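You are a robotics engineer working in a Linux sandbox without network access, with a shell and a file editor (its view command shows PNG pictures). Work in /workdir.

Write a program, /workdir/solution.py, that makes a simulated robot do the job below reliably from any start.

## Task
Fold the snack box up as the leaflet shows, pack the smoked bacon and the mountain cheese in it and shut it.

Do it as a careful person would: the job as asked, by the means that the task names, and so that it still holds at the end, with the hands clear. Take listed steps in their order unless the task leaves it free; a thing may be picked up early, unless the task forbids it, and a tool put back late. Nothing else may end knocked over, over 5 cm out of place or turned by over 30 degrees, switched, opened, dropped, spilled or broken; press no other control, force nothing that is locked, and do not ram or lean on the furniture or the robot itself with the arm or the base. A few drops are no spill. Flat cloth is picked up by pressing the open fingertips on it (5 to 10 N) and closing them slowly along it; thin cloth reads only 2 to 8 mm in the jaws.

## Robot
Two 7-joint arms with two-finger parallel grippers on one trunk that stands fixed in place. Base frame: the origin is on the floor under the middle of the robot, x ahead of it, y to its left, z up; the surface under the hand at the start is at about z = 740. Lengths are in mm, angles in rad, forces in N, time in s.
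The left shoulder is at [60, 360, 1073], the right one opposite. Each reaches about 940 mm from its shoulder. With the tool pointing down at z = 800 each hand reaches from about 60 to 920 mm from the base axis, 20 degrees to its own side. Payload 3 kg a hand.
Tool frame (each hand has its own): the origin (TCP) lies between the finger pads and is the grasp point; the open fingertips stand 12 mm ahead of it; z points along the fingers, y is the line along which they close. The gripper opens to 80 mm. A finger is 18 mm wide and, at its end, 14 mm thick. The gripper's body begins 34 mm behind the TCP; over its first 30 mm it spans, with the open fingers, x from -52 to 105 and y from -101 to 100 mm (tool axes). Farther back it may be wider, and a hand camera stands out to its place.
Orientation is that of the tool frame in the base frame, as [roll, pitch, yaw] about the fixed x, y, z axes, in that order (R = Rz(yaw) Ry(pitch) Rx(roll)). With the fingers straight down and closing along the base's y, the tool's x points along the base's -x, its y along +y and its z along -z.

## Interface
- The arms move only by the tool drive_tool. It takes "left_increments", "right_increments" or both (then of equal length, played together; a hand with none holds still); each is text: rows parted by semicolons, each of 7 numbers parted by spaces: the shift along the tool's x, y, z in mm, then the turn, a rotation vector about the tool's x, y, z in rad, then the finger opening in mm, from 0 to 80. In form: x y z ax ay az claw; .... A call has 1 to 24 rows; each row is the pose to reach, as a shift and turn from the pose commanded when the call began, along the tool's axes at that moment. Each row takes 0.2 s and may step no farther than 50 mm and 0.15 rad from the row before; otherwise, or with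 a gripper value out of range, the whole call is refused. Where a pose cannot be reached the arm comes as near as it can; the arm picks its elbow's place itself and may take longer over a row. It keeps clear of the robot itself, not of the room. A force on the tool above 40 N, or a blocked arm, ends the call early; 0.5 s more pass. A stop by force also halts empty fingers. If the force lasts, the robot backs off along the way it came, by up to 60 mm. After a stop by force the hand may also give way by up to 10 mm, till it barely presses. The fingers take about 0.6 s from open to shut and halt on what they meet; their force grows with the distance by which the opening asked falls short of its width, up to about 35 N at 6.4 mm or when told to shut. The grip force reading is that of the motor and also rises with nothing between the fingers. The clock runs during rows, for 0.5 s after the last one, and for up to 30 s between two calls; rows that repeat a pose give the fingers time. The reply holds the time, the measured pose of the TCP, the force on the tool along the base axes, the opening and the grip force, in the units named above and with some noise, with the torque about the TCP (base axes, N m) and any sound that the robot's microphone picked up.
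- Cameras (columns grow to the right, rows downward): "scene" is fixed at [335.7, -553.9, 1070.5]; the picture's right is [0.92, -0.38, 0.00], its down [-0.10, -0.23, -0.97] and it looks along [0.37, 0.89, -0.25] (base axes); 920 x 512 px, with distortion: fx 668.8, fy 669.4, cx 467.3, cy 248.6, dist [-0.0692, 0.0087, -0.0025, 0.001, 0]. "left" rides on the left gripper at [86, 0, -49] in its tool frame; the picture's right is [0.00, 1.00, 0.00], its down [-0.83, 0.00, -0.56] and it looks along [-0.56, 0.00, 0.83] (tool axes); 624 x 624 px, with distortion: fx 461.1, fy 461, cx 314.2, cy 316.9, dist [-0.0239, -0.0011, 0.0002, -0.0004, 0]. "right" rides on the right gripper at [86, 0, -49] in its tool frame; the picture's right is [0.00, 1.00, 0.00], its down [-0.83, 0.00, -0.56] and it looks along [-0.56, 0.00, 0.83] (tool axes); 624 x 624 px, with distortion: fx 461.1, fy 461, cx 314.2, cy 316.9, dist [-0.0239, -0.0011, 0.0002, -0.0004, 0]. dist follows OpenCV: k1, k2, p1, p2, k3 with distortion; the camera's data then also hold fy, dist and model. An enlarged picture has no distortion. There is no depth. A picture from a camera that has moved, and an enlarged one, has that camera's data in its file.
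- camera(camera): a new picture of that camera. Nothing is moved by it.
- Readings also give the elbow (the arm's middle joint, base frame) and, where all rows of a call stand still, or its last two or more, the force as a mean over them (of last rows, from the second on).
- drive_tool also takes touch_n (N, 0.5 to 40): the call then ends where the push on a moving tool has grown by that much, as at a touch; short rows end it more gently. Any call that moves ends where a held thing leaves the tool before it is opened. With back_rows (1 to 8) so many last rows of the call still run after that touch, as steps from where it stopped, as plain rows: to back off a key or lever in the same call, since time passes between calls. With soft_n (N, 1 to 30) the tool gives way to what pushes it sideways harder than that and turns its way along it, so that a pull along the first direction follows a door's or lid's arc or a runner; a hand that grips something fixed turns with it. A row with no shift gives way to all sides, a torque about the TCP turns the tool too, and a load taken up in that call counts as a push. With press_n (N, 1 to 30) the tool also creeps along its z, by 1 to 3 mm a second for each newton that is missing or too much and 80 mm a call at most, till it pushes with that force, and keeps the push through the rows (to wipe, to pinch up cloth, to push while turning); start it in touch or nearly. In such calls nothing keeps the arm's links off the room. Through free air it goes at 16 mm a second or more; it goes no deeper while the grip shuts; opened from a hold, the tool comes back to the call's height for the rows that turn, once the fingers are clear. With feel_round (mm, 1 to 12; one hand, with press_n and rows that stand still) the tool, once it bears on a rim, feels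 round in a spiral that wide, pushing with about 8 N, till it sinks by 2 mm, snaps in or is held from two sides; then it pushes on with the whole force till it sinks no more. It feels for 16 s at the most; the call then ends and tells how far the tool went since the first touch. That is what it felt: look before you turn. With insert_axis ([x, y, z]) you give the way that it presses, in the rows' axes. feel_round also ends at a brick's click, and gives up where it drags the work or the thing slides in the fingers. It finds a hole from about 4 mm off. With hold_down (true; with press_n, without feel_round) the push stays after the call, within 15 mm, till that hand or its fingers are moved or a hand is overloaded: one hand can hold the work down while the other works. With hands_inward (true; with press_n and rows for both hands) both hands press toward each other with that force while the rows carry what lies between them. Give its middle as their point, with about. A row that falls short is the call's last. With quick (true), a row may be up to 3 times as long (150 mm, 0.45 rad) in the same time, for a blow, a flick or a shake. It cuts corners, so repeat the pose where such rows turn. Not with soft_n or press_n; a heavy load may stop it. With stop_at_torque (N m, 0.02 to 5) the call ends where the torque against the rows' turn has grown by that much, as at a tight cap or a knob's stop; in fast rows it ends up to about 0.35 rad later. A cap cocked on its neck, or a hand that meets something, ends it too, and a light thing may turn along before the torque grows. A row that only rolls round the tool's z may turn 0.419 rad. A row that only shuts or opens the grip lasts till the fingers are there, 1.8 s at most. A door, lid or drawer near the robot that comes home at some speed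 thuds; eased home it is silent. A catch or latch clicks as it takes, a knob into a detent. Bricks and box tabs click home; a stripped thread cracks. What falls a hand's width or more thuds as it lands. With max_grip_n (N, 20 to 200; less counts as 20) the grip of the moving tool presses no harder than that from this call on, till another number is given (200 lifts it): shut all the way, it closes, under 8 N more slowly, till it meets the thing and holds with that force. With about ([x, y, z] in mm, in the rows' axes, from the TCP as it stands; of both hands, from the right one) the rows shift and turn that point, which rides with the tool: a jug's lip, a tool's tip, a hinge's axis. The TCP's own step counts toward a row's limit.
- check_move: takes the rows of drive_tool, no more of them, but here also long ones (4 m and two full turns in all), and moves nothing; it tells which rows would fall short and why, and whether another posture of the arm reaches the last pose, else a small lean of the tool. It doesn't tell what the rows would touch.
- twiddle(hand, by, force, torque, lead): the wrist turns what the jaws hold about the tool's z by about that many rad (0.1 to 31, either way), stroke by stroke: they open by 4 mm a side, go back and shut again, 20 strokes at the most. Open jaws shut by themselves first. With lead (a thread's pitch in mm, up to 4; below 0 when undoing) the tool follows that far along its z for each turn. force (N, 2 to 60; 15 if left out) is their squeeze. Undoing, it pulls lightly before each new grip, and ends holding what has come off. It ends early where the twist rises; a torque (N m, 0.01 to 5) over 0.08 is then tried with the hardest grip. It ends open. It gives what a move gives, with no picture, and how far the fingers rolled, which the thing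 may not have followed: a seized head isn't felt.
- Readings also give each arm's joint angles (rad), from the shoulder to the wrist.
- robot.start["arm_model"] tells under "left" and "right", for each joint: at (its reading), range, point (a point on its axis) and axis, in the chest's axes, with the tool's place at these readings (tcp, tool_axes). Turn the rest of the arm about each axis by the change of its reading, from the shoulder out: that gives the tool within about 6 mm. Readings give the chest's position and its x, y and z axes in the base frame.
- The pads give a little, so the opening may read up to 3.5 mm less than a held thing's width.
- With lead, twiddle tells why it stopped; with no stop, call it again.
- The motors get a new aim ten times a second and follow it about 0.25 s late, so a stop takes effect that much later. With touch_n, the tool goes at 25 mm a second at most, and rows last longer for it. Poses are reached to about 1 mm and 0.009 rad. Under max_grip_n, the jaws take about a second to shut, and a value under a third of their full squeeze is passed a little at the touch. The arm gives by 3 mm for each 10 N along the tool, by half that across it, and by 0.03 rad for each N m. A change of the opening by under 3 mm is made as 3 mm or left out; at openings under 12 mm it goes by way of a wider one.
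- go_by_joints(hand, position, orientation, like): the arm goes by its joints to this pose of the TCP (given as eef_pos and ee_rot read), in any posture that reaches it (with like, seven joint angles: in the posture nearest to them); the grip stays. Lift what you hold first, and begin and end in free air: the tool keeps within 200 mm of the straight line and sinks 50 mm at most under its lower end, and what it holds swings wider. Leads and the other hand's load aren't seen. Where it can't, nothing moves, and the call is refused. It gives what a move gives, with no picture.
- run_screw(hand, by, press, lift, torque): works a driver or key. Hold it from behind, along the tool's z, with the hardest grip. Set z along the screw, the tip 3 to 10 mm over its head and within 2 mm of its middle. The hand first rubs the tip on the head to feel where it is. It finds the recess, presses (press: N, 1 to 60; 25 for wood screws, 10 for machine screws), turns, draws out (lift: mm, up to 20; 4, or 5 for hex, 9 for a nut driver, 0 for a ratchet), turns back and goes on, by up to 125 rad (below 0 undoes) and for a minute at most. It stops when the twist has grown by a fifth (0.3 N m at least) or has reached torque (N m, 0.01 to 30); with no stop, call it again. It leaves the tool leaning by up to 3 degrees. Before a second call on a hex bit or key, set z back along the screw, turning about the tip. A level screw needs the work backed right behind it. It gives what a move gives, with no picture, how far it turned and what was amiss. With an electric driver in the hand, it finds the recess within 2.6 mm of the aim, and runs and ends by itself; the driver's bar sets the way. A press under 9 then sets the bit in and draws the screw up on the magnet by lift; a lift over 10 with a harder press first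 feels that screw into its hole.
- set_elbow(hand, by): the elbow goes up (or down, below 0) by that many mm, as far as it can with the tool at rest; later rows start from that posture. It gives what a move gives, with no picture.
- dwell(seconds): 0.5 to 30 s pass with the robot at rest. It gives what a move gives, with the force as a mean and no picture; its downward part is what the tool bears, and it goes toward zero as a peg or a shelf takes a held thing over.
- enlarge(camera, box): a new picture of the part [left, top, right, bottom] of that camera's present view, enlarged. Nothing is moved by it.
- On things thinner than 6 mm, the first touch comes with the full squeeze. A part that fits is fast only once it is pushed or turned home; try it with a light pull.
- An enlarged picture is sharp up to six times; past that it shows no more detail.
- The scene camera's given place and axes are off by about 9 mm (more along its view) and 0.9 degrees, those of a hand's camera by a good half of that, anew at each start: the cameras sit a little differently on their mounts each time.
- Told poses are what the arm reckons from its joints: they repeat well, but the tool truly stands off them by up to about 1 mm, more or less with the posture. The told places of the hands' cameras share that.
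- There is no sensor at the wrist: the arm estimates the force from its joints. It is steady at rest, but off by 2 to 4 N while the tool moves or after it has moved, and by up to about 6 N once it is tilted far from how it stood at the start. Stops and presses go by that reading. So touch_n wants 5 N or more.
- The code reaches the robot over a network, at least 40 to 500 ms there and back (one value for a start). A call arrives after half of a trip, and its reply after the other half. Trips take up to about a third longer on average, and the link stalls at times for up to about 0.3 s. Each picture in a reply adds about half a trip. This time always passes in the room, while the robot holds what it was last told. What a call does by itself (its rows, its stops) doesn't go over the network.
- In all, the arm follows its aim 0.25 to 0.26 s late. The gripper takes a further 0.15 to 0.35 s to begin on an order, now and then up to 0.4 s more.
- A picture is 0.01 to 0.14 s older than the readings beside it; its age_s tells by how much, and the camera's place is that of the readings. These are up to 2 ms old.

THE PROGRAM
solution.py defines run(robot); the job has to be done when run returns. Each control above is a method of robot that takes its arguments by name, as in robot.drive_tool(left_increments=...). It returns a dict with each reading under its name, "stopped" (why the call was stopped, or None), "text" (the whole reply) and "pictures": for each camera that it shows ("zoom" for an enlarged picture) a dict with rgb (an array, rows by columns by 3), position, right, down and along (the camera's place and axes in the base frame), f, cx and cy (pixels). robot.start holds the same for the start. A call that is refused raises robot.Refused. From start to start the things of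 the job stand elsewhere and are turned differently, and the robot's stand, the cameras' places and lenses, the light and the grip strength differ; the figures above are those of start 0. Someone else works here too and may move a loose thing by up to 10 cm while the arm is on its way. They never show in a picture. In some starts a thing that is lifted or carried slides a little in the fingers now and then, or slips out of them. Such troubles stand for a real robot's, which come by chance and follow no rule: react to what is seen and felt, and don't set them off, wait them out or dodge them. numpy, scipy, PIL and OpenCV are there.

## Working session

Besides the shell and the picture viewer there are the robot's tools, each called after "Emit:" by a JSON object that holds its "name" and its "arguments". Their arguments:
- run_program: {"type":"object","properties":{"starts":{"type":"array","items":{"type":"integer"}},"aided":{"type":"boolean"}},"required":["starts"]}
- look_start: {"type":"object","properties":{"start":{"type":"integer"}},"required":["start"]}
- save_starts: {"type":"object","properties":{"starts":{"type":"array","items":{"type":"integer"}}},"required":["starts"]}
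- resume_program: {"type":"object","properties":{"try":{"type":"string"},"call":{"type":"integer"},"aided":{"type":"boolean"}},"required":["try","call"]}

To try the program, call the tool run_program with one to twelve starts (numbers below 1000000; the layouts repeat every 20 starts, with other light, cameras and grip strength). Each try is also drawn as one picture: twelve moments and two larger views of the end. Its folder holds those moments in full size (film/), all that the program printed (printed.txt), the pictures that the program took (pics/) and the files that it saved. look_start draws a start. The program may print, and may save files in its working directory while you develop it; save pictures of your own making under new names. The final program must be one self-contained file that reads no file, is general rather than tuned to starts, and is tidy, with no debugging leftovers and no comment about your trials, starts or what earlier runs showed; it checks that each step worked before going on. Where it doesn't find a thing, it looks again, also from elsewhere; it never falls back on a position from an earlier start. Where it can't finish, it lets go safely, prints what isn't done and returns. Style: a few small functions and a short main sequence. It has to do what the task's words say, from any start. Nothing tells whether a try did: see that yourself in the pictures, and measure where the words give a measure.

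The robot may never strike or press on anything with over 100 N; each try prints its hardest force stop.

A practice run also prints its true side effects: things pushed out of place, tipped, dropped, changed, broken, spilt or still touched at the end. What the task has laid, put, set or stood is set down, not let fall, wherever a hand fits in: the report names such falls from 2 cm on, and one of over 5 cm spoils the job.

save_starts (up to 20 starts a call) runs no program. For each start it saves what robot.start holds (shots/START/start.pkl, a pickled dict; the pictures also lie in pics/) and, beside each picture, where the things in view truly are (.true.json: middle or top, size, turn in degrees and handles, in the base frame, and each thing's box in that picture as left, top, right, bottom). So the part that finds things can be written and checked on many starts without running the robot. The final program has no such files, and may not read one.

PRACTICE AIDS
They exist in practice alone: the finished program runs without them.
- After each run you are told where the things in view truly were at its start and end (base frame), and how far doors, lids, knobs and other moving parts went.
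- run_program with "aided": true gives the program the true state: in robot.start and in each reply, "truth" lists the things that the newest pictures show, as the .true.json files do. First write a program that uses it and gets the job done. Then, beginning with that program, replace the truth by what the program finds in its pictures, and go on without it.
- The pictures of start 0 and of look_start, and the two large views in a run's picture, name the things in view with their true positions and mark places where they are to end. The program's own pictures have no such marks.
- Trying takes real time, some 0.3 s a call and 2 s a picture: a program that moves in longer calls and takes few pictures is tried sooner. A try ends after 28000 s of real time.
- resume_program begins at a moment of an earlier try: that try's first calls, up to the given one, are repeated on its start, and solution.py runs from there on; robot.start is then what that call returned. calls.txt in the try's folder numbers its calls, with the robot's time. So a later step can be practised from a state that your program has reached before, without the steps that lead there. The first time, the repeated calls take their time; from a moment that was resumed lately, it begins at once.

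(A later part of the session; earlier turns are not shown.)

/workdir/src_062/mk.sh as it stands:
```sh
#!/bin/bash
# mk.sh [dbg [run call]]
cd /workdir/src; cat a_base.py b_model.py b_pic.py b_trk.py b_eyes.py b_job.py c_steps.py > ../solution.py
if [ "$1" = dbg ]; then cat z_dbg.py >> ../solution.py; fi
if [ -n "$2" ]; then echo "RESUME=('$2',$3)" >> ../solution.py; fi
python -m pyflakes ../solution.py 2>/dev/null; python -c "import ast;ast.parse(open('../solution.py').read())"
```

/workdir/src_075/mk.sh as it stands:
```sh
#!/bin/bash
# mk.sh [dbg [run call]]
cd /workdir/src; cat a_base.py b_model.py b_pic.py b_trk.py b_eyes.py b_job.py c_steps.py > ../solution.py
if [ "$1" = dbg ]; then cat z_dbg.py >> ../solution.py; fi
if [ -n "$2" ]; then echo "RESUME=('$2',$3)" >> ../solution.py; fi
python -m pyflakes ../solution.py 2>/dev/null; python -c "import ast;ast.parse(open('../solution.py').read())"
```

```bash
cd /workdir && cat src/a_base.py src/b_model.py src/b_job.py
```

```text
"""Fold the snack box from its flat blank, pack the bacon and the cheese in it and shut it.

Box frame: origin on the table under the middle of the base, v toward the lid, u across it
(away from the robot once the box is squared up), z up.  Lengths are in mm, angles in degrees.
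"""
import re
from itertools import product

import cv2
import numpy as np
from scipy.optimize import least_squares
from scipy.spatial.transform import Rotation

TABLE = 740.0
HANDS = ('left', 'right')
SHOULDER = {'left': (60, 360, TABLE), 'right': (60, -360, TABLE)}
UP = np.array([0., 0., 1.])


class Snag(Exception):
    """A move was stopped or did not have its effect; the step may be tried again."""


class GiveUp(Exception):
    """The job cannot be finished."""


# ---------------------------------------------------------------- geometry

def vec(*values):
    return np.array(values, float)


def cos(a):
    return np.cos(np.radians(a))


def sin(a):
    return np.sin(np.radians(a))


def unit(v):
    return np.asarray(v, float) / np.linalg.norm(v)


def turn(axis, angle):
    return Rotation.from_rotvec(unit(axis) * np.radians(angle)).as_matrix()


def pose(p, R=np.eye(3)):
    T = np.eye(4)
    T[:3, :3], T[:3, 3] = R, p
    return T


def flat_pose(x, y, yaw):
    return pose((x, y, TABLE), turn(UP, yaw))


def yaw_of(T):
    return np.degrees(np.arctan2(T[1, 0], T[0, 0]))


def at(T, points):
    return np.asarray(points, float) @ T[:3, :3].T + T[:3, 3]


def shifted(T, d):
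    return pose(T[:3, 3] + d, T[:3, :3])


def twist(T0, T1):
    return Rotation.from_matrix(T0[:3, :3].T @ T1[:3, :3]).as_rotvec()


def between(T0, T1, s):
    R = T0[:3, :3] @ Rotation.from_rotvec(twist(T0, T1) * s).as_matrix()
    return pose(T0[:3, 3] * (1 - s) + T1[:3, 3] * s, R)


inv = np.linalg.inv


def facing(camera, lean=0, toward=0):
    """Fingers down, the camera's side at one bearing, the wrist leaning toward another."""
    x = vec(cos(camera), sin(camera), 0)
    return turn((-sin(toward), cos(toward), 0), lean) @ np.c_[x, np.cross(-UP, x), -UP]


def rolled(lean):
    """Fingers closing along v, the wrist leaning toward the lid (below 0: away from it)."""
    return facing(180, lean, 90)


def fingertips(R, opening=0):
    """The outer corners of the fingertips, from the TCP."""
    half = opening / 2 + 14
    return vec(*[(x, y, 12) for x in (-9, 9) for y in (-half, half)]) @ R.T


def tips_at(p, R, opening=0):
    """The pose with the tips centred over p and their lowest corner at its height."""
    c = fingertips(R, opening)
    return pose(vec(*p) - (*c[:, :2].mean(0), c[:, 2].min()), R)


def corner_at(p, R, push, opening=0):
    """The pose with the low fingertip corner that leads along the level direction push at p."""
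    c = fingertips(R, opening)
    weight = np.exp(c @ (push[0], push[1], -0.6))
    return pose(vec(*p) - weight @ c / weight.sum(), R)


def against(T, points, p, normal, depth):
    """T moved along a face's normal until points (from the TCP) reach depth past p."""
    return shifted(T, -normal * (depth + ((T[:3, 3] + points - p) @ normal).min()))


# ---------------------------------------------------------------- arms

class Arms:
    """Drives the hands along ways of poses, given in a frame that follows the box."""

    def __init__(self, robot):
        self.robot, self.reply, self.heard = robot, robot.start, ''
        self.frame, self.edge = flat_pose(0, 0, 0), None
        self.aim = {h: self.measured(h) for h in HANDS}
        self.opening = {h: float(np.clip(self.width(h), 0, 80)) for h in HANDS}

    def measured(self, hand):
        R = Rotation.from_euler('xyz', self.reply[hand + '_ee_rot']).as_matrix()
        return pose(self.reply[hand + '_eef_pos'], R)

    def width(self, hand):
        return self.reply[hand + '_grip_width']

    def force(self, hand):
        return self.frame[:3, :3].T @ self.reply[hand + '_contact_force']

    def now(self, hand):
        return inv(self.frame) @ self.aim[hand]

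    def tip_height(self, hand):
        T = self.measured(hand)
        return T[2, 3] + fingertips(T[:3, :3], self.width(hand))[:, 2].min() - TABLE

    def rows(self, hand, way, step):
        """A way holds poses, (pose, opening) pairs and None for a pause."""
        T, w, rows = self.now(hand), self.opening[hand], []
        for item in way or [None]:
            T1, w1 = item if isinstance(item, tuple) else (item, w)
            T1 = T if T1 is None else T1
            n = max(np.linalg.norm(T1[:3, 3] - T[:3, 3]) / step, np.linalg.norm(twist(T, T1)) / 0.14)
            n = max(1, int(np.ceil(n - 1e-3)))
            rows += [(between(T, T1, k / n), w + (w1 - w) * k / n) for k in range(1, n + 1)]
            T, w = T1, w1
        return rows

    def text(self, hand, rows):
        steps = [(inv(self.now(hand)) @ T, w) for T, w in rows]
        return '; '.join(' '.join('%.4f' % v for v in (*D[:3, 3], *twist(np.eye(4), D), w))
                         for D, w in steps)

    def go(self, step=40, **args):
        """Follow the ways given as left and right, by at most step mm a row."""
        ways = {h: self.rows(h, args.pop(h), step) for h in HANDS if h in args}
        for _ in range(12):
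            rows = {h: self.rows(h, way, 45) for h, way in ways.items()}
            n = min(24, max(map(len, rows.values())))
            done = self.drive({h: (r + r[-1:] * n)[:n] for h, r in rows.items()}, n, args)
            ways = {h: r[done:] for h, r in rows.items()}
            if not any(ways.values()):
                return
        raise Snag('a pose is out of reach')

    def drive(self, rows, n, args):
        """One call; returns how many rows it ran.  A stop, or a row that falls well short, is a snag."""
        self.reply = self.robot.drive_tool(**{h + '_increments': self.text(h, r) for h, r in rows.items()}, **args)
        text, stopped = self.reply['text'], self.reply['stopped']
        self.heard += text.partition('heard:')[2].partition('\n')[0]
        short = re.findall(r'row (\d+): [^\n]*?short by (\S+) mm and (\S+) rad', text)
        done = min([n] + [int(row) for row, _, _ in short])
        for hand in HANDS:
            if hand in rows:
                T, self.opening[hand] = rows[hand][done - 1]
                self.aim[hand] = self.frame @ T
            if stopped or hand + ' hand out of reach' in text:
                self.aim[hand] = self.measured(hand)
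        if stopped or any(float(mm) > 12 or float(rad) > 0.15 for _, mm, rad in short):
            raise Snag(stopped or 'a pose is out of reach')
        return done

    def attempt(self, **args):
        """A move that may end early without harm."""
        try:
            self.go(**args)
        except Snag:
            pass

    def wait(self, seconds):
        self.reply = self.robot.dwell(seconds=seconds)

    def level(self, T, opening, height):
        """T raised, if need be, until the fingertips are at that height."""
        lowest = T[2, 3] + fingertips(T[:3, :3], opening)[:, 2].min()
        return shifted(T, UP * max(0, height - lowest))

    def rise(self, hand, height=80):
        return [self.level(self.now(hand), self.opening[hand], height), None]

    def hover(self, hand, T, opening, height=80):
        """The way up, across and to a halt above T."""
        return self.rise(hand, min(height, 80)) + [(self.level(T, opening, height), opening), None, None]

    def hop(self, hand, T, opening, height=80):
        """The way over everything to T, slowing down as it lands."""
        drop = self.level(T, opening, height)[2, 3] - T[2, 3]
        landing = [shifted(T, UP * z) for z in (70, 50, 32, 18, 8, 3, 0) if z < drop]
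        return self.hover(hand, T, opening, height) + landing

    def hold(self, hand, T, opening, force):
        """Pin the card under T with the fingertips."""
        # A pressing arm gives outward, so it is drawn toward its shoulder as much.
        down = unit(at(inv(self.frame), SHOULDER[hand]) - (*T[:2, 3], 0)) * 0.35 - UP
        self.go(**{hand: self.hop(hand, shifted(T, UP * 7), opening)})
        free = self.force(hand)[2]
        self.go(**{hand: [shifted(T, UP), shifted(T, down * 5)]}, step=1.6)
        push = self.force(hand)[2] - free
        if not (1 < self.tip_height(hand) < 7 and push > 4):
            raise Snag('the %s hand did not land on flat card' % hand)
        self.go(**{hand: [shifted(T, down * np.clip(5 * force / push, 4, 0.56 * force))]}, step=1.6)

    def catch_edge(self, hand, place, inward, push):
        """Press a fingertip that skims the table against the card's edge, hard enough to lift it
        by friction.  place(squeeze, z) gives the poses; returns the two values that do it."""
        self.go(**{hand: self.hop(hand, place(-6, 10), 0)})
        self.go(**{hand: [place(-6, 4), None]}, step=3)
        sag, free = self.tip_height(hand) - 4, self.force(hand)
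        self.go(**{hand: [place(-6, -1.7 - sag), None]}, step=0.5)
        floor = self.tip_height(hand)
        if floor > 2.2:
            raise Snag('the %s finger did not land on the table' % hand)
        beyond_table = (self.frame @ place(-6, 0))[0, 3] < self.edge - 16
        z = -4 if beyond_table else floor + 0.3 - sag
        self.go(**{hand: [place(-6, z), None, place(7, z)]}, step=1.7)
        squeeze = np.clip(7 * push / max((free - self.force(hand)) @ inward, 1), 6, 13)
        z -= np.clip((self.tip_height(hand) - z - sag) * squeeze / 7, -1, 4)
        self.go(**{hand: [place(squeeze, z)]}, step=1.7)
        return squeeze, z

    def straighten(self, hand):
        """Undo a flipped wrist, and swing the elbow back above the arm, out of the other arm's way."""
        joints = self.reply[hand + '_joint angles']
        reach = self.aim[hand][:3, 3] - SHOULDER[hand]
        aside = unit(np.cross(UP, reach)) @ (self.reply[hand + '_elbow'] - vec(*SHOULDER[hand]))
        if joints[5] < 0 or abs(joints[4]) > 1.9:
            self.attempt(**{hand: self.rise(hand, 260)})
            self.reply = self.robot.go_by_joints(
                hand=hand, position=[450, 1.1 * SHOULDER[hand][1], TABLE + 300], orientation=[np.pi, 0, np.pi],
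                like=[0, 0, 0, 2.3, 0, 0.9, 0])
        elif abs(aside) > 70:
            self.reply = self.robot.set_elbow(hand=hand, by=300)
        self.aim[hand] = self.measured(hand)


# ---------------------------------------------------------------- the box

def mirrored(points):
    return [(-u, v) for u, v in points]


def whole(points):
    return points + mirrored(points)[::-1]


SIDE = [(91.5, -94), (139, -94), (139, 94), (91.5, 94)]
FRONT_EAR = [(94, -93.1), (94, -153), (127, -153), (137, -134), (137, -93.1)]
BACK_EAR = [(137, 93.1), (137, 129), (126, 149), (93.5, 149), (93.5, 93.1)]
WING = [(87, 151.5), (93, 153), (102, 158), (110, 167), (118, 180), (126, 195), (126, 305.5), (87, 321)]
INNER = [(88, -151.5), (85, -198), (68, -198), (66, -201), (33, -201), (31, -198)]

# name: parent, a point of the hinge, the way the panel leads from it, outline (all on the flat blank)
PANELS = {
    'base': (None, (0, 0), (0, 1), whole([(91.5, -96.5), (91.5, 96.5)])),
    'far side': ('base', (91.5, 0), (1, 0), SIDE),
    'near side': ('base', (-91.5, 0), (-1, 0), mirrored(SIDE)),
    'far front ear': ('far side', (0, -93.1), (0, -1), FRONT_EAR),
    'near front ear': ('near side', (0, -93.1), (0, -1), mirrored(FRONT_EAR)),
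    'far back ear': ('far side', (0, 93.1), (0, 1), BACK_EAR),
    'near back ear': ('near side', (0, 93.1), (0, 1), mirrored(BACK_EAR)),
    'front wall': ('base', (0, -96.5), (0, -1), whole([(92, -96.5), (92, -144.6)])),
    'wall top': ('front wall', (0, -144.6), (0, -1), whole([(90, -144.6), (90, -151.5)])),
    'inner wall': ('wall top', (0, -151.5), (0, -1), whole(INNER)),
    'back wall': ('base', (0, 96.5), (0, 1), whole([(91, 96.5), (91, 144.5)])),
    'lid': ('back wall', (0, 144.5), (0, 1), whole([(87, 144.5), (87, 327.5)])),
    'far wing': ('lid', (87, 0), (1, 0), WING),
    'near wing': ('lid', (-87, 0), (-1, 0), mirrored(WING)),
    'flap': ('lid', (0, 327.5), (0, 1), whole([(81, 327.5), (70, 367.5)])),
}
# the angles of front wall, wall top and inner wall as they curl up together
CURL = vec((0, 0, 0), (8, 10, 9), (19, 19, 14), (27, 43, 12), (36, 53, 12), (50, 57, 11), (70, 55, 10), (92, 50, 9),
           (87, 57, 10), (87, 88, 25), (90, 90, 50), (90, 90, 90))
BLANK = vec((-139, -201, 0), (139, -201, 0), (139, 367, 0), (-139, 367, 0))
LENS, SIGHT = vec(86, 0, -49), vec(-0.56, 0, 0.83)
FINGER_ROW = 495    # a hand camera sees its own fingers below this row
LEFT_BACK = facing(270, 35, 90)
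RIGHT_BACK = facing(90, 35, 270)
LEFT_REST = tips_at((0, 420, 130), rolled(10))
RIGHT_REST = tips_at((0, -260, 130), rolled(0))
ABOVE_FRONT = pose((-40, -73, 170), rolled(0))
BACK_PIN = tips_at((0, 132, 3), facing(180, 6, 0), 80)
BASE_PIN = shifted(BACK_PIN, (0, -17, 0))
LEANING_PIN = tips_at((0, 125, 3), LEFT_BACK, 80)
FRONT_PIN = tips_at((0, -128, 3), facing(180, 6, 0), 80)


def panel_poses(angle):
    """Where each panel has gone from its place on the flat blank."""
    poses = {}
    for name, (parent, point, lead, _) in PANELS.items():
        R, pivot = turn((lead[1], -lead[0], 0), angle[name]), vec(*point, 1.5)
        poses[name] = poses.get(parent, np.eye(4)) @ pose(pivot - R @ pivot, R)
    return poses


def outline(name, z=1.5):
    return np.c_[PANELS[name][3], np.full(len(PANELS[name][3]), z)]


class Job(Senses):
    """Adds the moves that all steps share, and knows which hand pins the box and what is packed."""

    holder = pinned = None
    packed = ()

    def expect(self, name, bent_to):
        """A crease springs back by about half."""
        self.angle[name] = np.interp(bent_to, (0, 55, 120, 156), (0, 18, 62, 86))

    def is_at(self, goal, v, slack):
        """Whether the box's middle line, at v, is that near to where it should be."""
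        off = inv(goal) @ self.arms.frame
        return np.abs(at(off, (0, v, 0)) - (0, v, 0)).max() < slack and abs(yaw_of(off)) < slack * 0.35

    def release(self):
        self.arms.attempt(**{h: self.arms.rise(h, 100) for h in HANDS}, step=20)
        self.holder = None

    def park(self, hand):
        arms, rest = self.arms, LEFT_REST if hand == 'left' else RIGHT_REST
        height = self.headroom()
        way = arms.hover(hand, rest, arms.opening[hand], height)[2:]
        if np.abs(way[0][0] - arms.now(hand)).max() > 10:
            arms.attempt(**{hand: arms.rise(hand, height) + way})
        arms.straighten(hand)

    def pin(self, hand, T, opening, force=15):
        """Hold the box down with one hand, unless it does so already."""
        if self.holder == (hand, force) and np.abs(self.pinned - at(self.arms.frame @ T, LENS)).max() < 8:
            return
        self.release()
        self.park('left' if hand == 'right' else 'right')
        self.arms.straighten(hand)
        self.arms.hold(hand, T, opening, force)
        self.holder, self.pinned = (hand, force), at(self.arms.frame @ T, LENS)

    def stand_back(self):
        """Set down or let go of whatever is between the fingers, and take both hands away."""
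        arms = self.arms
        for hand in sorted(HANDS, key=lambda hand: hand in (self.holder or ())):
            width = arms.width(hand)
            if arms.opening[hand] == 0 and width > 40:
                arms.attempt(**{hand: [shifted(arms.now(hand), UP * (5 - arms.tip_height(hand)))]}, step=5, touch_n=8)
            if 1.5 < width < 60:
                arms.attempt(**{hand: [(None, min(width + 24, 66)), None, None]})
            arms.attempt(**{hand: arms.rise(hand, 100)}, step=15)
        self.holder = None
        for hand in HANDS:
            self.park(hand)
```

```bash
cd /workdir && cat src/b_pic.py src/b_trk.py src/b_eyes.py
```

```text
# ---------------------------------------------------------------- pictures

class Picture:
    """One camera picture.  Its warmth, log(red / blue) less the colour cast, tells card and wood
    from the grey top."""

    def __init__(self, hand, data, mounts):
        self.hand, self.data, self.mounts = hand, data, mounts
        self.log = np.log(cv2.GaussianBlur(data['rgb'].astype(np.float32), (0, 0), 0.9) + 8)
        warmth = self.log[..., 0] - self.log[..., 2]
        self.warmth = warmth - np.float32(np.percentile(warmth[warmth > -0.45], 6) + 0.07)
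        self.warmest = cv2.dilate(self.warmth, np.ones((3, 3)))
        layers = [c - cv2.GaussianBlur(c, (0, 0), 5) for c in (1.5 * self.warmth, self.log[..., 1])]
        self.slopes = np.dstack([cv2.Sobel(c, -1, *d, scale=1 / 8) for c in layers for d in ((1, 0), (0, 1))])

    def camera(self):
        """The camera's pose, corrected by how it truly sits on its mount."""
        d, m = self.data, self.mounts[self.hand]
        told = pose(d['position'], np.c_[d['right'], d['down'], d['along']])
        return told @ pose(m[:3], Rotation.from_rotvec(np.radians(m[3:])).as_matrix())

    def project(self, points):
        d, p = self.data, at(inv(self.camera()), points)
        x, y = np.clip(np.moveaxis(p[..., :2] / np.maximum(p[..., 2:], 1), -1, 0), -2, 2)
        k1, k2, p1, p2, _ = d['dist']
        r = np.minimum(x * x + y * y, 2)
        gain = 1 + k1 * r + k2 * r * r
        return np.stack([d['cx'] + d['f'] * (x * gain + 2 * p1 * x * y + p2 * (r + 2 * x * x)),
                         d['cy'] + d['fy'] * (y * gain + 2 * p2 * x * y + p1 * (r + 2 * y * y))], -1)

    def contrast(self, pixels, normals, reach):
        """How sharply the picture changes along each normal, from -reach to reach pixels,
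        where the colour of card lies ahead."""
        if not len(pixels):
            return np.zeros((0, 2 * reach + 1))
        line = pixels[:, None] + np.arange(-reach, reach + 1)[:, None] * normals[:, None]
        slopes = sample(self.slopes, line, 0).reshape(len(pixels), -1, 2, 2)
        by_card = sample(self.warmest, line + 3 * normals[:, None], 0) > 0.25
        return np.linalg.norm(np.einsum('nscd,nd->nsc', slopes, normals), axis=2) * by_card


def sample(image, pixels, outside=np.nan):
    return cv2.remap(image, pixels.astype(np.float32), None, cv2.INTER_LINEAR, borderValue=[outside] * 4)


def grid(xs, ys):
    return np.stack(np.broadcast_arrays(xs[:, None], ys, TABLE), -1)


def table_edge(pictures):
    """The x of the table's front edge, which lies a rim's width before the grey top begins."""
    xs, votes = np.arange(220., 620), 0
    for picture in pictures:
        warmth = sample(picture.warmth, picture.project(grid(xs, np.arange(-400., 600, 4))))
        votes = votes + ((warmth[:-16] > 0.3) & (warmth[8:-8] < 0.2) & (warmth[16:] < 0.2)).sum(1)
    return xs[np.convolve(votes, np.ones(7), 'same').argmax()] + 4 - 17


def block(x0, x1, half_width, z0, z1):
    return vec(*[(x, y, z) for x in (x0, x1) for y in (-half_width, half_width) for z in (z0, z1)])


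def locate(pictures, likely, parts, guess, reach, turns, cell, edge=0):
    """Search about a guess for a thing made of convex parts.  likely(picture) runs from -1 to 1
    for each pixel.  Returns the pose and a score that is 2 if all inside fits and nothing around."""
    half = int(max(np.abs(part[:, :2]).max() for part in parts) * 1.5 / cell) + 6
    cells = np.arange(-half - reach // cell, half + reach // cell + 1) * cell
    points = grid(guess[0, 3] + cells, guess[1, 3] + cells)
    views = [sample(likely(p)[:FINGER_ROW], p.project(points)) for p in pictures]
    evidence = np.nansum(views, 0) / np.maximum(np.isfinite(views).sum(0), 1) * (points[..., 0] > edge)
    eye, best = pictures[0].camera()[:3, 3], (guess, -9)
    for yaw in turns:
        T, inside = guess @ pose((0, 0, 0), turn(UP, yaw)), np.zeros((2 * half + 1,) * 2, np.float32)
        for part in parts:
            rays = at(T, part) - eye
            shadow = eye + rays * (TABLE - eye[2]) / rays[:, 2:] - guess[:3, 3]
            cv2.fillConvexPoly(inside, cv2.convexHull(np.int32(8 * (shadow[:, 1::-1] / cell + half))), 1, shift=3)
        around = cv2.dilate(inside, cv2.getStructuringElement(cv2.MORPH_ELLIPSE, (11, 11))) - inside
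        score = cv2.filter2D(evidence, -1, inside / inside.sum() - around / around.sum())[half:-half, half:-half]
        i, j = np.unravel_index(score.argmax(), score.shape)
        if score[i, j] > best[1]:
            best = shifted(T, (cells[i + half], cells[j + half], 0)), score[i, j]
    return best


def warm(picture):
    return np.clip((picture.warmth - 0.22) / 0.12, -1, 1)


def tinted(tint):
    """Green against red and blue is high on the cheese, low on the bacon and near 0 on all else."""
    return lambda picture: np.clip((picture.log @ np.float32((-1, 2, -1)) / tint - 1) * 3, -1, 1)


def patch(picture, tint, area):
    """The pixels of the largest patch of a tint that shows against an area of the table."""
    mask = np.zeros(picture.warmth.shape, np.uint8)
    cv2.fillConvexPoly(mask, cv2.convexHull(np.int32(picture.project(area.reshape(-1, 3)))), 1)
    mask = cv2.morphologyEx((mask * (tinted(tint)(picture) > 0))[:FINGER_ROW], cv2.MORPH_OPEN, np.ones((4, 4)))
    labels = cv2.connectedComponents(cv2.dilate(mask, np.ones((21, 21))))[1] * mask
    return np.argwhere(mask & (labels == np.bincount(labels.ravel(), mask.ravel()).argmax()))[:, ::-1]


def fit_block(picture, pixels, corners, guess):
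    """The pose of a block, lying or leaning, whose outline fits a patch, and the misfit in pixels.
    Its narrow faces need not be part of the patch."""
    fan = vec(*[(cos(a), sin(a)) for a in range(0, 360, 10)]).T
    seen, eye = (pixels @ fan).max(0), picture.camera()[:3, 3]

    def moved(x):
        return guess @ pose(x[:3], Rotation.from_euler('xyz', x[3:], degrees=True).as_matrix())

    def misfits(x):
        T = moved(x)
        reach = np.clip(picture.project(at(T, corners)), 0, (624, FINGER_ROW)) @ fan
        face = reach[corners[:, 2] * at(inv(T), eye)[2] >= 0]
        beyond = seen - reach.max(0)
        return np.r_[np.minimum(seen - face.max(0), 0), np.maximum(beyond, 0.2 * beyond), 25 * T[2, :2]]

    fit = min((least_squares(misfits, (0, 0, 20, roll, 0, yaw), max_nfev=25)
               for roll, yaw in product((-60, 0, 60), (0, 60, 120))), key=lambda fit: fit.cost)
    return moved(fit.x), np.sqrt(2 * np.mean(fit.fun ** 2))


# ---------------------------------------------------------------- following the box by its edges

NAMES = list(PANELS)


def blank_map():
    """The number of the panel at each half millimetre of the flat blank, or -1."""
    numbers = np.full((1200, 600), -1, np.int16)
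    for k, name in enumerate(NAMES):
        cv2.fillPoly(numbers, [np.int32(2 * (outline(name)[:, :2] + (150, 220)))], k)
    return numbers


def panel_at(points, numbers=blank_map()):
    column, row = np.int32(np.clip(2 * (points[:, :2] + (150, 220)), 0, (599, 1199))).T
    return numbers[row, column]


def edge_points():
    """Points along both faces' edges: panel, the panel that hinges there, place, way out of the panel."""
    rows = []
    for k, name in enumerate(NAMES):
        corners = outline(name)
        for a, b in zip(corners, np.roll(corners, -1, 0)):
            n = int(np.linalg.norm(b - a) / 4)
            for s in (np.arange(n) + 0.5) / max(n, 1):
                p, out = a + s * (b - a), np.cross(unit(b - a), UP)
                inner, outer = panel_at(vec(p - out, p + out))
                out, beside = (out, outer) if inner == k else (-out, inner)
                hinge = max(k, beside) if beside >= 0 else 0
                rows += [(k, hinge, *p[:2], z, *out) for z in ((0,) if hinge else (0, 3))]
    rows = np.array(rows)
    return rows[:, 0].astype(int), rows[:, 1].astype(int), rows[:, 2:5], rows[:, 5:]


OWNER, HINGE, SPOT, OUT = edge_points()


def carried_by(name):
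    """The numbers of a panel and of all that hang on it."""
    return [NAMES.index(name)] + [k for child in NAMES if PANELS[child][0] == name for k in carried_by(child)]


def placed(frame, angle, chosen):
    """Where the chosen edge points are, and how their panels are turned."""
    T = (frame @ np.array(list(panel_poses(angle).values())))[OWNER[chosen]]
    return np.einsum('nij,nj->ni', T[:, :3, :3], SPOT[chosen]) + T[:, :3, 3], T[:, :3, :3]


def seen_edges(picture, frame, angle, panels=range(len(NAMES))):
    """The edge points in sight: their numbers, pixels, inward normals in the picture and weights."""
    bent = vec(90, *[angle[name] for name in NAMES[1:]])[HINGE] > 50
    chosen = np.flatnonzero(np.isin(OWNER, panels) & bent)
    points, R = placed(frame, angle, chosen)
    eye = picture.camera()[:3, 3]
    sight = np.einsum('nij,ni->nj', R, eye - points)
    face, rim = sight[:, 2] * (SPOT[chosen, 2] - 1.5) > 0, (sight * OUT[chosen]).sum(1) > 0
    pixels = picture.project(points)
    along, inward = (picture.project(points + np.einsum('nij,nj->ni', R, step)) - pixels
                     for step in (np.cross(UP, OUT[chosen]), UP * (1.5 - SPOT[chosen]) - 2 * OUT[chosen]))
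    length = np.linalg.norm(along, axis=1) + 1e-9
    seen = (face | rim) & (pixels > 6).all(1) & (pixels < (618, FINGER_ROW)).all(1)
    for k, T in enumerate(panel_poses(angle).values()):
        a, b = at(inv(frame @ T), eye) - 1.5 * UP, at(inv(frame @ T), points) - 1.5 * UP
        crossing = a + (b - a) * (a[2] / (a[2] - b[:, 2] + 1e-9))[:, None]
        seen &= (OWNER[chosen] == k) | (a[2] * b[:, 2] > 0) | (panel_at(crossing) != k)
    weights = np.where(face & rim, 0.3, 1) * np.minimum(length, 1)
    normals = along[:, ::-1] * (1, -1) / length[:, None]
    normals[(normals * inward).sum(1) < 0] *= -1
    return chosen[seen], pixels[seen], normals[seen], weights[seen]


def likeness(contrast):
    return contrast ** 2 / (contrast ** 2 + 0.04 ** 2)


def nudged(frame, x, y, yaw, about=(0, 0, 0)):
    R = turn(UP, yaw)
    return frame @ pose(vec(x, y, 0) + about - R @ about, R)


def search_pose(picture, frame, angle, panels, span):
    """The frame, within span mm, that lays the most edge points on edges of the picture."""
    chosen, pixels, normals, weights = seen_edges(picture, frame, angle, panels)
    if len(chosen) < 15:
        return frame
    middle = at(inv(frame), placed(frame, angle, chosen)[0].mean(0))
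    shift = [((picture.project(placed(nudged(frame, *d, middle), angle, chosen)[0]) - pixels) * normals).sum(1)
             for d in np.diag((1, 1, 0.4))]
    steps = np.arange(-span, span + 0.1, span / 12)
    moves = np.stack(np.meshgrid(steps, steps, steps), -1).reshape(-1, 3)
    fit = cv2.dilate(likeness(picture.contrast(pixels, normals, 90)), np.ones((1, 3)))
    hits = fit[np.arange(len(fit)), np.clip(np.rint(moves @ shift).astype(int) + 90, 0, 180)]
    best = moves[np.argmax(hits @ weights - 0.5 * np.linalg.norm(moves, axis=1))]
    return nudged(frame, *best * (1, 1, 0.4), middle)


def search_angles(picture, frame, angle, names):
    """The angles of one hinge, or of two in a row, at which the edges that they carry fit best.
    An edge of the picture that the rest of the box accounts for speaks for no angle."""
    tries, reach = (range(-24, 112, 2), 1) if len(names) == 1 else (range(0, 97, 4), 5)
    expected, loose = [angle[name] for name in names], carried_by(names[0])
    free = np.ones(picture.warmth.shape, np.uint8)
    _, pixels, normals, _ = seen_edges(picture, frame, {**angle, names[0]: 0}, np.setdiff1d(OWNER, loose))
    for pixel, along in zip(pixels, normals[:, ::-1] * (3, -3)):
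        cv2.line(free, np.int32(pixel - along), np.int32(pixel + along), 0, 2 * reach + 1)

    def score(values):
        _, pixels, normals, weights = seen_edges(picture, frame, {**angle, **dict(zip(names, values))}, loose)
        fit = likeness(picture.contrast(pixels, normals, reach).max(1)) - 0.4 - reach / 50
        fit = np.where(free[tuple(np.int32(pixels).T[::-1])], fit, np.minimum(fit, 0))
        return fit @ weights - min(np.abs(vec(*values) - expected).sum() / 10, 2)

    return dict(zip(names, max([expected, *product(tries, repeat=len(names))], key=score)))


def matches(picture, frame, angle, reach):
    """Pairs each edge point in sight with the sharpest change of the picture near it."""
    chosen, pixels, normals, weights = seen_edges(picture, frame, angle)
    contrast = picture.contrast(pixels, normals, reach + 1)
    inner, before, after = contrast[:, 1:-1], contrast[:, :-2], contrast[:, 2:]
    offsets = np.arange(-reach, reach + 1)
    peaks = likeness(inner) * (inner >= np.maximum(before, after)) * np.exp(-0.5 * (offsets / reach) ** 2)
    best = np.arange(len(chosen)), peaks.argmax(1)
    bow = np.maximum(2 * inner[best] - before[best] - after[best], 1e-6)
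    offset = offsets[best[1]] + np.clip((after[best] - before[best]) / (2 * bow), -0.5, 0.5)
    return chosen, pixels + offset[:, None] * normals, normals, weights * peaks[best]


def misfit(picture, frame, angle, pairs):
    chosen, pixels, normals, weights = pairs
    miss = ((picture.project(placed(frame, angle, chosen)[0]) - pixels) * normals).sum(1)
    return np.sqrt(weights) * miss / np.sqrt(1 + np.abs(miss))


def share_found(picture, frame, angle):
    """The share of the edges in sight that the picture shows, in the direction where it is least."""
    _, _, normals, found = matches(picture, frame, angle, 2)
    expected = (normals.T * seen_edges(picture, frame, angle)[3]) @ normals + 4 * np.eye(2)
    return np.linalg.eigvals(inv(expected) @ ((normals.T * found) @ normals + 2.6 * np.eye(2))).real.min()


def track(picture, frame, angle, names=(), span=12):
    """The box's frame and hinge angles in a picture, and the share of its edges that are found.
    The hinges in names may stand at any angle; all else is near where it was."""
    loose = carried_by(names[0]) if names else []
    frame = search_pose(picture, frame, angle, [k for k in range(len(NAMES)) if k not in loose], span)
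    angle = {**angle, **(search_angles(picture, frame, angle, names) if names else {})}
    bent = [name for name in {*names, *(PANELS[name][0] for name in names)} if abs(angle[name]) > 4]
    leeway = vec(4, 4, 1.5, *[3] * len(bent))

    def state(x):
        return nudged(frame, *x[:3]), {**angle, **{name: angle[name] + d for name, d in zip(bent, x[3:])}}

    x = leeway * 0
    for reach in (6, 4, 3, 2):
        pairs = matches(picture, *state(x), reach)
        x = least_squares(lambda x: np.r_[misfit(picture, *state(x), pairs), 2 * x / leeway], x,
                          x_scale=leeway, max_nfev=6).x
    return (*state(x), share_found(picture, *state(x)))


def fit_mounts(pictures, frame):
    """Corrects both cameras' mounts from pictures of the flat blank; returns the blank's frame."""
    flat, x = dict.fromkeys(NAMES, 0), np.zeros(15)
    pairs = [matches(p, track(p, frame, flat, span=24)[0], flat, 16) for p in pictures]

    def misfits(x):
        for picture in pictures:
            picture.mounts.update(zip(HANDS, x[3:].reshape(2, 6)))
        return np.concatenate([misfit(p, nudged(frame, *x[:3]), flat, found) for p, found in zip(pictures, pairs)]
                              + [x[3:] / np.tile((3, 3, 3, 0.5, 0.5, 0.5), 2)])

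    for reach in (12, 8, 5, 3, 2, 2):
        x = least_squares(misfits, x, max_nfev=12).x
        misfits(x)
        pairs = [matches(p, nudged(frame, *x[:3]), flat, reach) for p in pictures]
    return nudged(frame, *x[:3])


# ---------------------------------------------------------------- what is where

FOOD = {'bacon': block(-55, 55, 23.2, -8.5, 8.5), 'cheese': block(-51.5, 51.5, 25, -8.5, 8.5)}
TINT = {'bacon': -0.17, 'cheese': 0.32}
BOARD = block(-75, 75, 95, 0, 8)
STEEP = facing(180, 15, 0)


class Senses:
    """Keeps the box's frame (in arms.frame), its hinge angles and the board's pose up to date."""

    def __init__(self, robot):
        self.robot, self.arms = robot, Arms(robot)
        self.mounts = dict.fromkeys(HANDS, np.zeros(6))
        self.angle = dict.fromkeys(PANELS, 0.)
        self.board = self.board_side = self.last = None

    def picture(self, hand):
        self.last = Picture(hand, self.robot.camera(camera=hand)['pictures'][hand], self.mounts)
        return self.last

    def view(self, hand, R, target, distance):
        """A picture of a point of the table, from no nearer to the trunk than the arm likes."""
        arms = self.arms
        T = arms.frame @ pose(vec(*target[:2], 0) - R @ (LENS + distance * SIGHT), R)
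        T[0, 3] = max(T[0, 3], 380)
        arms.attempt(**{hand: arms.hover(hand, inv(arms.frame) @ T, 80)})
        return self.picture(hand)

    def survey(self):
        """Find the table's edge, the blank and the board, and learn how the cameras sit."""
        arms, pictures = self.arms, []
        for x, y in ((400, 40), (560, 40), (480, 200), (480, -120)):
            arms.attempt(left=[(pose((x, y + 210, 340), STEEP), 80), None],
                         right=[(pose((x, y - 210, 340), STEEP), 80), None])
            pictures += [self.picture(hand) for hand in HANDS]
            arms.edge = table_edge(pictures)
            blank, fit = locate(pictures, warm, [outline(name) for name in PANELS], flat_pose(x, y, 0), 400,
                                range(-90, 91, 3), 5, arms.edge + 22)
            if len(pictures) > 2 and fit > 0.8 and self.find_board(pictures):
                break
        else:
            raise Snag('the blank and the board are not both in sight')
        arms.frame = self.calibrate(blank)
        arms.edge = table_edge(pictures)
        self.find_board(pictures)

    def find_board(self, pictures):
        pictures = [picture for picture in pictures if picture.hand == 'right']
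        cheese, _ = locate(pictures, tinted(TINT['cheese']), [FOOD['cheese'] + 17.5 * UP],
                           flat_pose(600, -100, 0), 400, range(0, 180, 15), 5, self.arms.edge + 22)
        self.board, fit = locate(pictures, warm, [BOARD], cheese, 120, range(0, 180, 3), 3, self.arms.edge + 22)
        self.board_side = at(self.board, BOARD)[:, 1].max()
        return fit > 1

    def calibrate(self, blank):
        """Both cameras look at the blank from several sides."""
        views = (('right', facing(180, 15, 270), -40, 360), ('right', facing(130, 20, 270), -80, 280),
                 ('right', facing(250, 15, 270), -80, 280), ('left', STEEP, -40, 360),
                 ('left', facing(110), 100, 300), ('left', STEEP, 240, 320), ('left', LEFT_BACK, 160, 280))
        pictures, arms = [], self.arms
        for hand, R, v, distance in views:
            aside = 'left' if hand == 'right' else 'right'
            arms.attempt(**{aside: [pose((500, 480 if aside == 'left' else -300, 300), STEEP)]})
            pictures.append(self.view(hand, R, at(blank, (0, v, 0)), distance))
        frame = fit_mounts(pictures, blank)
        if np.median([track(picture, frame, self.angle)[2] for picture in pictures]) < 0.6:
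            raise Snag('the blank is not where it was seen')
        return frame

    def look(self, hand, *names):
        """Follow a small move of the box, and measure the named hinges."""
        frame, angle, share = track(self.picture(hand), self.arms.frame, self.angle, names)
        if share < 0.4:
            raise Snag('the box is not where it was')
        self.arms.frame, self.angle = frame, angle

    def find_box(self, *names):
        """Look for the box from high up, wherever it has got to, and measure the named hinges."""
        parts = [at(T, outline(name)) for name, T in panel_poses(self.angle).items()]
        middle = np.clip(outline(names[-1] if names else 'base')[:, 1].mean(), 50, 135)
        for v, distance in ((middle, 240 + 1.2 * max(self.headroom(), middle + 50)), (160, 500), (-60, 500)):
            picture = self.view('left', STEEP, (0, v), distance)
            guess, _ = locate([picture], warm, parts, self.arms.frame, 150, range(-45, 46, 3), 4, self.arms.edge + 22)
            frame, angle, share = max((track(picture, start, self.angle, names, 20) for start in (self.arms.frame, guess)),
                                      key=lambda found: found[2])
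            if share > 0.47:
                self.arms.frame, self.angle = frame, angle
                return
        raise GiveUp('finding the box')

    def headroom(self):
        """A height at which the fingertips pass over all of the box."""
        return max(100, 35 + max(at(T, outline(name))[:, 2].max() for name, T in panel_poses(self.angle).items()))

    def see_food(self, name, guess):
        """The pose of a pack's middle in the last picture, z upward, if it is near the guess."""
        T, span = self.arms.frame @ guess, vec(-200, 200)
        pixels = patch(self.last, TINT[name], grid(np.maximum(T[0, 3] + span, self.arms.edge), T[1, 3] + span))
        if len(pixels) < 1000:
            return None
        T, miss = fit_block(self.last, pixels, FOOD[name], pose(T[:3, 3]))
        T = inv(self.arms.frame) @ T @ pose((0, 0, 0), turn((1, 0, 0), 180 * (T[2, 2] < 0)))
        return T if miss < 5 and -10 < T[2, 3] < 80 else None

    def find_food(self, name):
        """Look for a pack on the board, then in the box and round about."""
        board = inv(self.arms.frame) @ self.board
        for guess, distance in ((board, 300), (np.eye(4), 300), (shifted(board, (60, -80, 0)), 420),
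                                (shifted(board, (-60, 80, 0)), 420)):
            self.view('right', STEEP, guess[:3, 3], distance)
            food = self.see_food(name, guess)
            if food is not None:
                return food
        raise GiveUp('finding the ' + name)
```

```bash
cd /workdir && src/mk.sh dbg && cat src/z_dbg.py | head -70; cat lap.py
```

```text
# ================================================================ DEV ONLY
import pickle,sys,time
np.set_printoptions(precision=1, suppress=True, linewidth=200)
RESUME=STOP=None; MID={}
class Logged:
    def __init__(s,r): s.r=r; s.start=r.start; s.f=open('calls.pkl','wb'); s.n=0; s.Refused=r.Refused; s.t=0; s.last={}
    def __getattr__(s,name):
        def call(**k):
            if s.n>900: raise RuntimeError('too many calls')
            R=getattr(s.r,name)(**k); s.n+=1; s.t=R.get('t',s.t); s.last=R
            fr=sys._getframe(1); st=[]
            while fr and fr.f_code.co_name!='run': st.append(fr.f_code.co_name); fr=fr.f_back
            st=[x for x in st[::-1] if x not in('retry','go','drive','act','attempt','<lambda>','d_retry','d_look','d_find_box','d_picture','d_go')]
            odd=[l for l in R['text'].split('\n') if ('out of reach' in l or 'leant' in l or 'heard' in l or 'stopped' in l) and 'as much as was asked' not in l]
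            if odd: print('  c%d'%s.n,'/'.join(st[-2:]),' | '.join(odd).replace(' out of reach, approached as far as the arm can','').replace('; the commanded pose is now the measured one','').replace(' (the readings are from after the stop)','')[:170])
            pickle.dump(dict(n=s.n,name=name,where=st,args=k,reply={a:b for a,b in R.items() if a!='pictures'}),s.f); s.f.flush()
            return R
        return call
def short(n):
    return n.replace('snack box ','').replace('left','near').replace('right','far').replace('lid wing','wing').replace('lid flap','flap').replace('smoked ','').replace('mountain ','').replace('picnic ','')
ab=lambda n:''.join(w[0] for w in n.split())+('g' if 'wing' in n else '')
def true_frame(T):
    b=T['snack box']; yaw=b['yaw']; P=[b['centre'][:2]]; Q=[(0,0)]
    for n,q in (('near side',(-91.5,0)),('far side',(91.5,0)),('front wall',(0,-96.5)),('back wall',(0,96.5))):
        if n in T: P.append(T[n]['pivot'][:2]); Q.append(q)
    if 'back wall' in T and abs(T['back wall']['now'])<3 and 'lid' in T:
        P.append(T['lid']['pivot'][:2]); Q.append((0,144.5))
        if abs(T['lid']['now'])<3:
            P.append(T['lid']['centre'][:2]); Q.append((0,236.3))
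            if 'flap' in T: P.append(T['flap']['pivot'][:2]); Q.append((0,327.5))
    P=np.array(P,float);Q=np.array(Q,float)
    if len(P)>=3:
        p=P-P.mean(0);q=Q-Q.mean(0); y=np.degrees(np.arctan2((q[:,0]*p[:,1]-q[:,1]*p[:,0]).sum(),(p*q).sum()))
        yaw=np.clip(y,yaw-.5,yaw+.5)
    return flat_pose(*(P-Q@turn(UP,yaw)[:2,:2].T).mean(0),yaw)
D=dict(n=0,T={},share=0)
o_init,o_picture,o_look,o_find_box,o_retry,o_track,o_find_things,o_see=Senses.__init__,Senses.picture,Senses.look,Senses.find_box,retry,track,find_things,Senses.see_food
def d_init(s,robot):
    o_init(s,Logged(robot)); D['log']=open('looks.pkl','wb'); D['st']=open('states.pkl','wb')
def d_picture(s,hand):
    P=o_picture(s,hand); T=D['T']={short(t['name']):t for t in s.robot.last.get('truth',[])}; p=dict(P.data); p['rgb']=cv2.imencode('.png',p['rgb'])[1]
    fr=sys._getframe(1); st=[]; names=()
    while fr and fr.f_code.co_name!='run':
        st.append(fr.f_code.co_name); names=names or fr.f_locals.get('names',()); fr=fr.f_back
    tag='cal' if 'calibrate' in st else 'survey' if 'survey' in st else 'find' if 'find_box' in st else 'look' if 'look' in st else 'food'
    pickle.dump(dict(hand=hand,names=names,tag=tag,where=st,call=s.robot.n,pic=p,prior=(s.arms.frame,dict(s.angle)),mounts=dict(s.mounts),edge=s.arms.edge,board=s.board,truth=T,frame=true_frame(T) if 'snack box' in T else None,
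        angle={**s.angle,**{n:t['now'] for n,t in T.items() if n in PANELS and 'now' in t}},tool={h:s.arms.measured(h) for h in HANDS},width={h:s.arms.width(h) for h in HANDS},t=s.robot.t),D['log']); D['log'].flush()
    D['n']+=1; D['share']=0; return P
def track(*a,**k):
    r=o_track(*a,**k); D['share']=max(D['share'],r[2]); return r
def report(s,kind,F0,names,ok):
    T,F=D['T'],s.arms.frame; d=inv(F0)@F; out=[]; q=at(inv(F),s.last.camera()[:3,3])*(0,1,0); q[1]=np.clip(q[1],-100,300)
    if np.abs(at(d,q)-q).max()>9 or abs(yaw_of(d))>4: out.append('moved %s'%np.r_[(at(d,q)-q)[:2],yaw_of(d)])
    if 'snack box' in T:
        G=true_frame(T); e=np.r_[(at(F,q)-at(G,q))[:2],yaw_of(inv(G)@F)]
        if np.abs(e[:2]).max()>3 or abs(e[2])>1.3: out.append('ERR %s'%e)
    for n in NAMES[1:]:
        t=T.get(n,{}).get('now')
        if (n in names and (t is None or abs(t-s.angle[n])>4 or len(names)>1 or 'ear' not in n and t<78 and n!='flap')) or (t is not None and abs(t-s.angle[n])>16 and D.get(n)!=round(t/6)): out.append('%s=%.0f'%(ab(n),s.angle[n])+('' if t is None else '(%.0f)'%t)); D[n]=t and round(t/6)
    if out or not ok or D['share']<.5: print('%3.0f c%d #%d %s%s %.2f'%(s.robot.t,s.robot.n,D['n']-1,kind,'' if ok else ' FAILED',D['share']),*out)
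def d_look(s,hand,*names):
    F0,ok=s.arms.frame,False
    try: o_look(s,hand,*names); ok=True
    finally: report(s,hand[0],F0,names,ok)
def d_find_box(s,*names):
    F0,ok=s.arms.frame,False
    try: o_find_box(s,*names); ok=True
    finally: report(s,'find',F0,names,ok)
# chain angles and the finger's true overlap through raise_front
import sys,glob,numpy as np; from calls import load
s=lambda a:np.sin(np.radians(a))
for d in sorted(sum((glob.glob('runs/'+g) for g in sys.argv[1:]),[])):
    try: C=load(d+'/calls.pkl')
    except FileNotFoundError: continue
    out=[]
    for c in C:
        w=c['where'][-1] if c['where'] else ''
        if w in('prise','stroke','pull','pull_front') and c['name']=='drive_tool':
            r=c['reply']; T={t['name'].replace('snack box ',''):t for t in r['truth']}
            a=[T[n]['now'] if n in T else np.nan for n in('front wall','wall top','inner wall')]; q=np.cumsum(a)
            z=1.5+48.1*s(q[0])+6.9*s(q[1])+46.5*s(q[2])
            out.append('%.0f,%.0f,%.0f L%.1f%s'%(*a,z-(r['right_eef_pos'][2]-752),'!' if r['stopped'] else '')+(' f%.0f,%.0f w%.0f'%(*r['right_contact_force'][1:],r['right_grip_width']) if 'pull' in w else ''))
    if out: print(d[5:].replace('_start','/'),' | '.join(out))
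```

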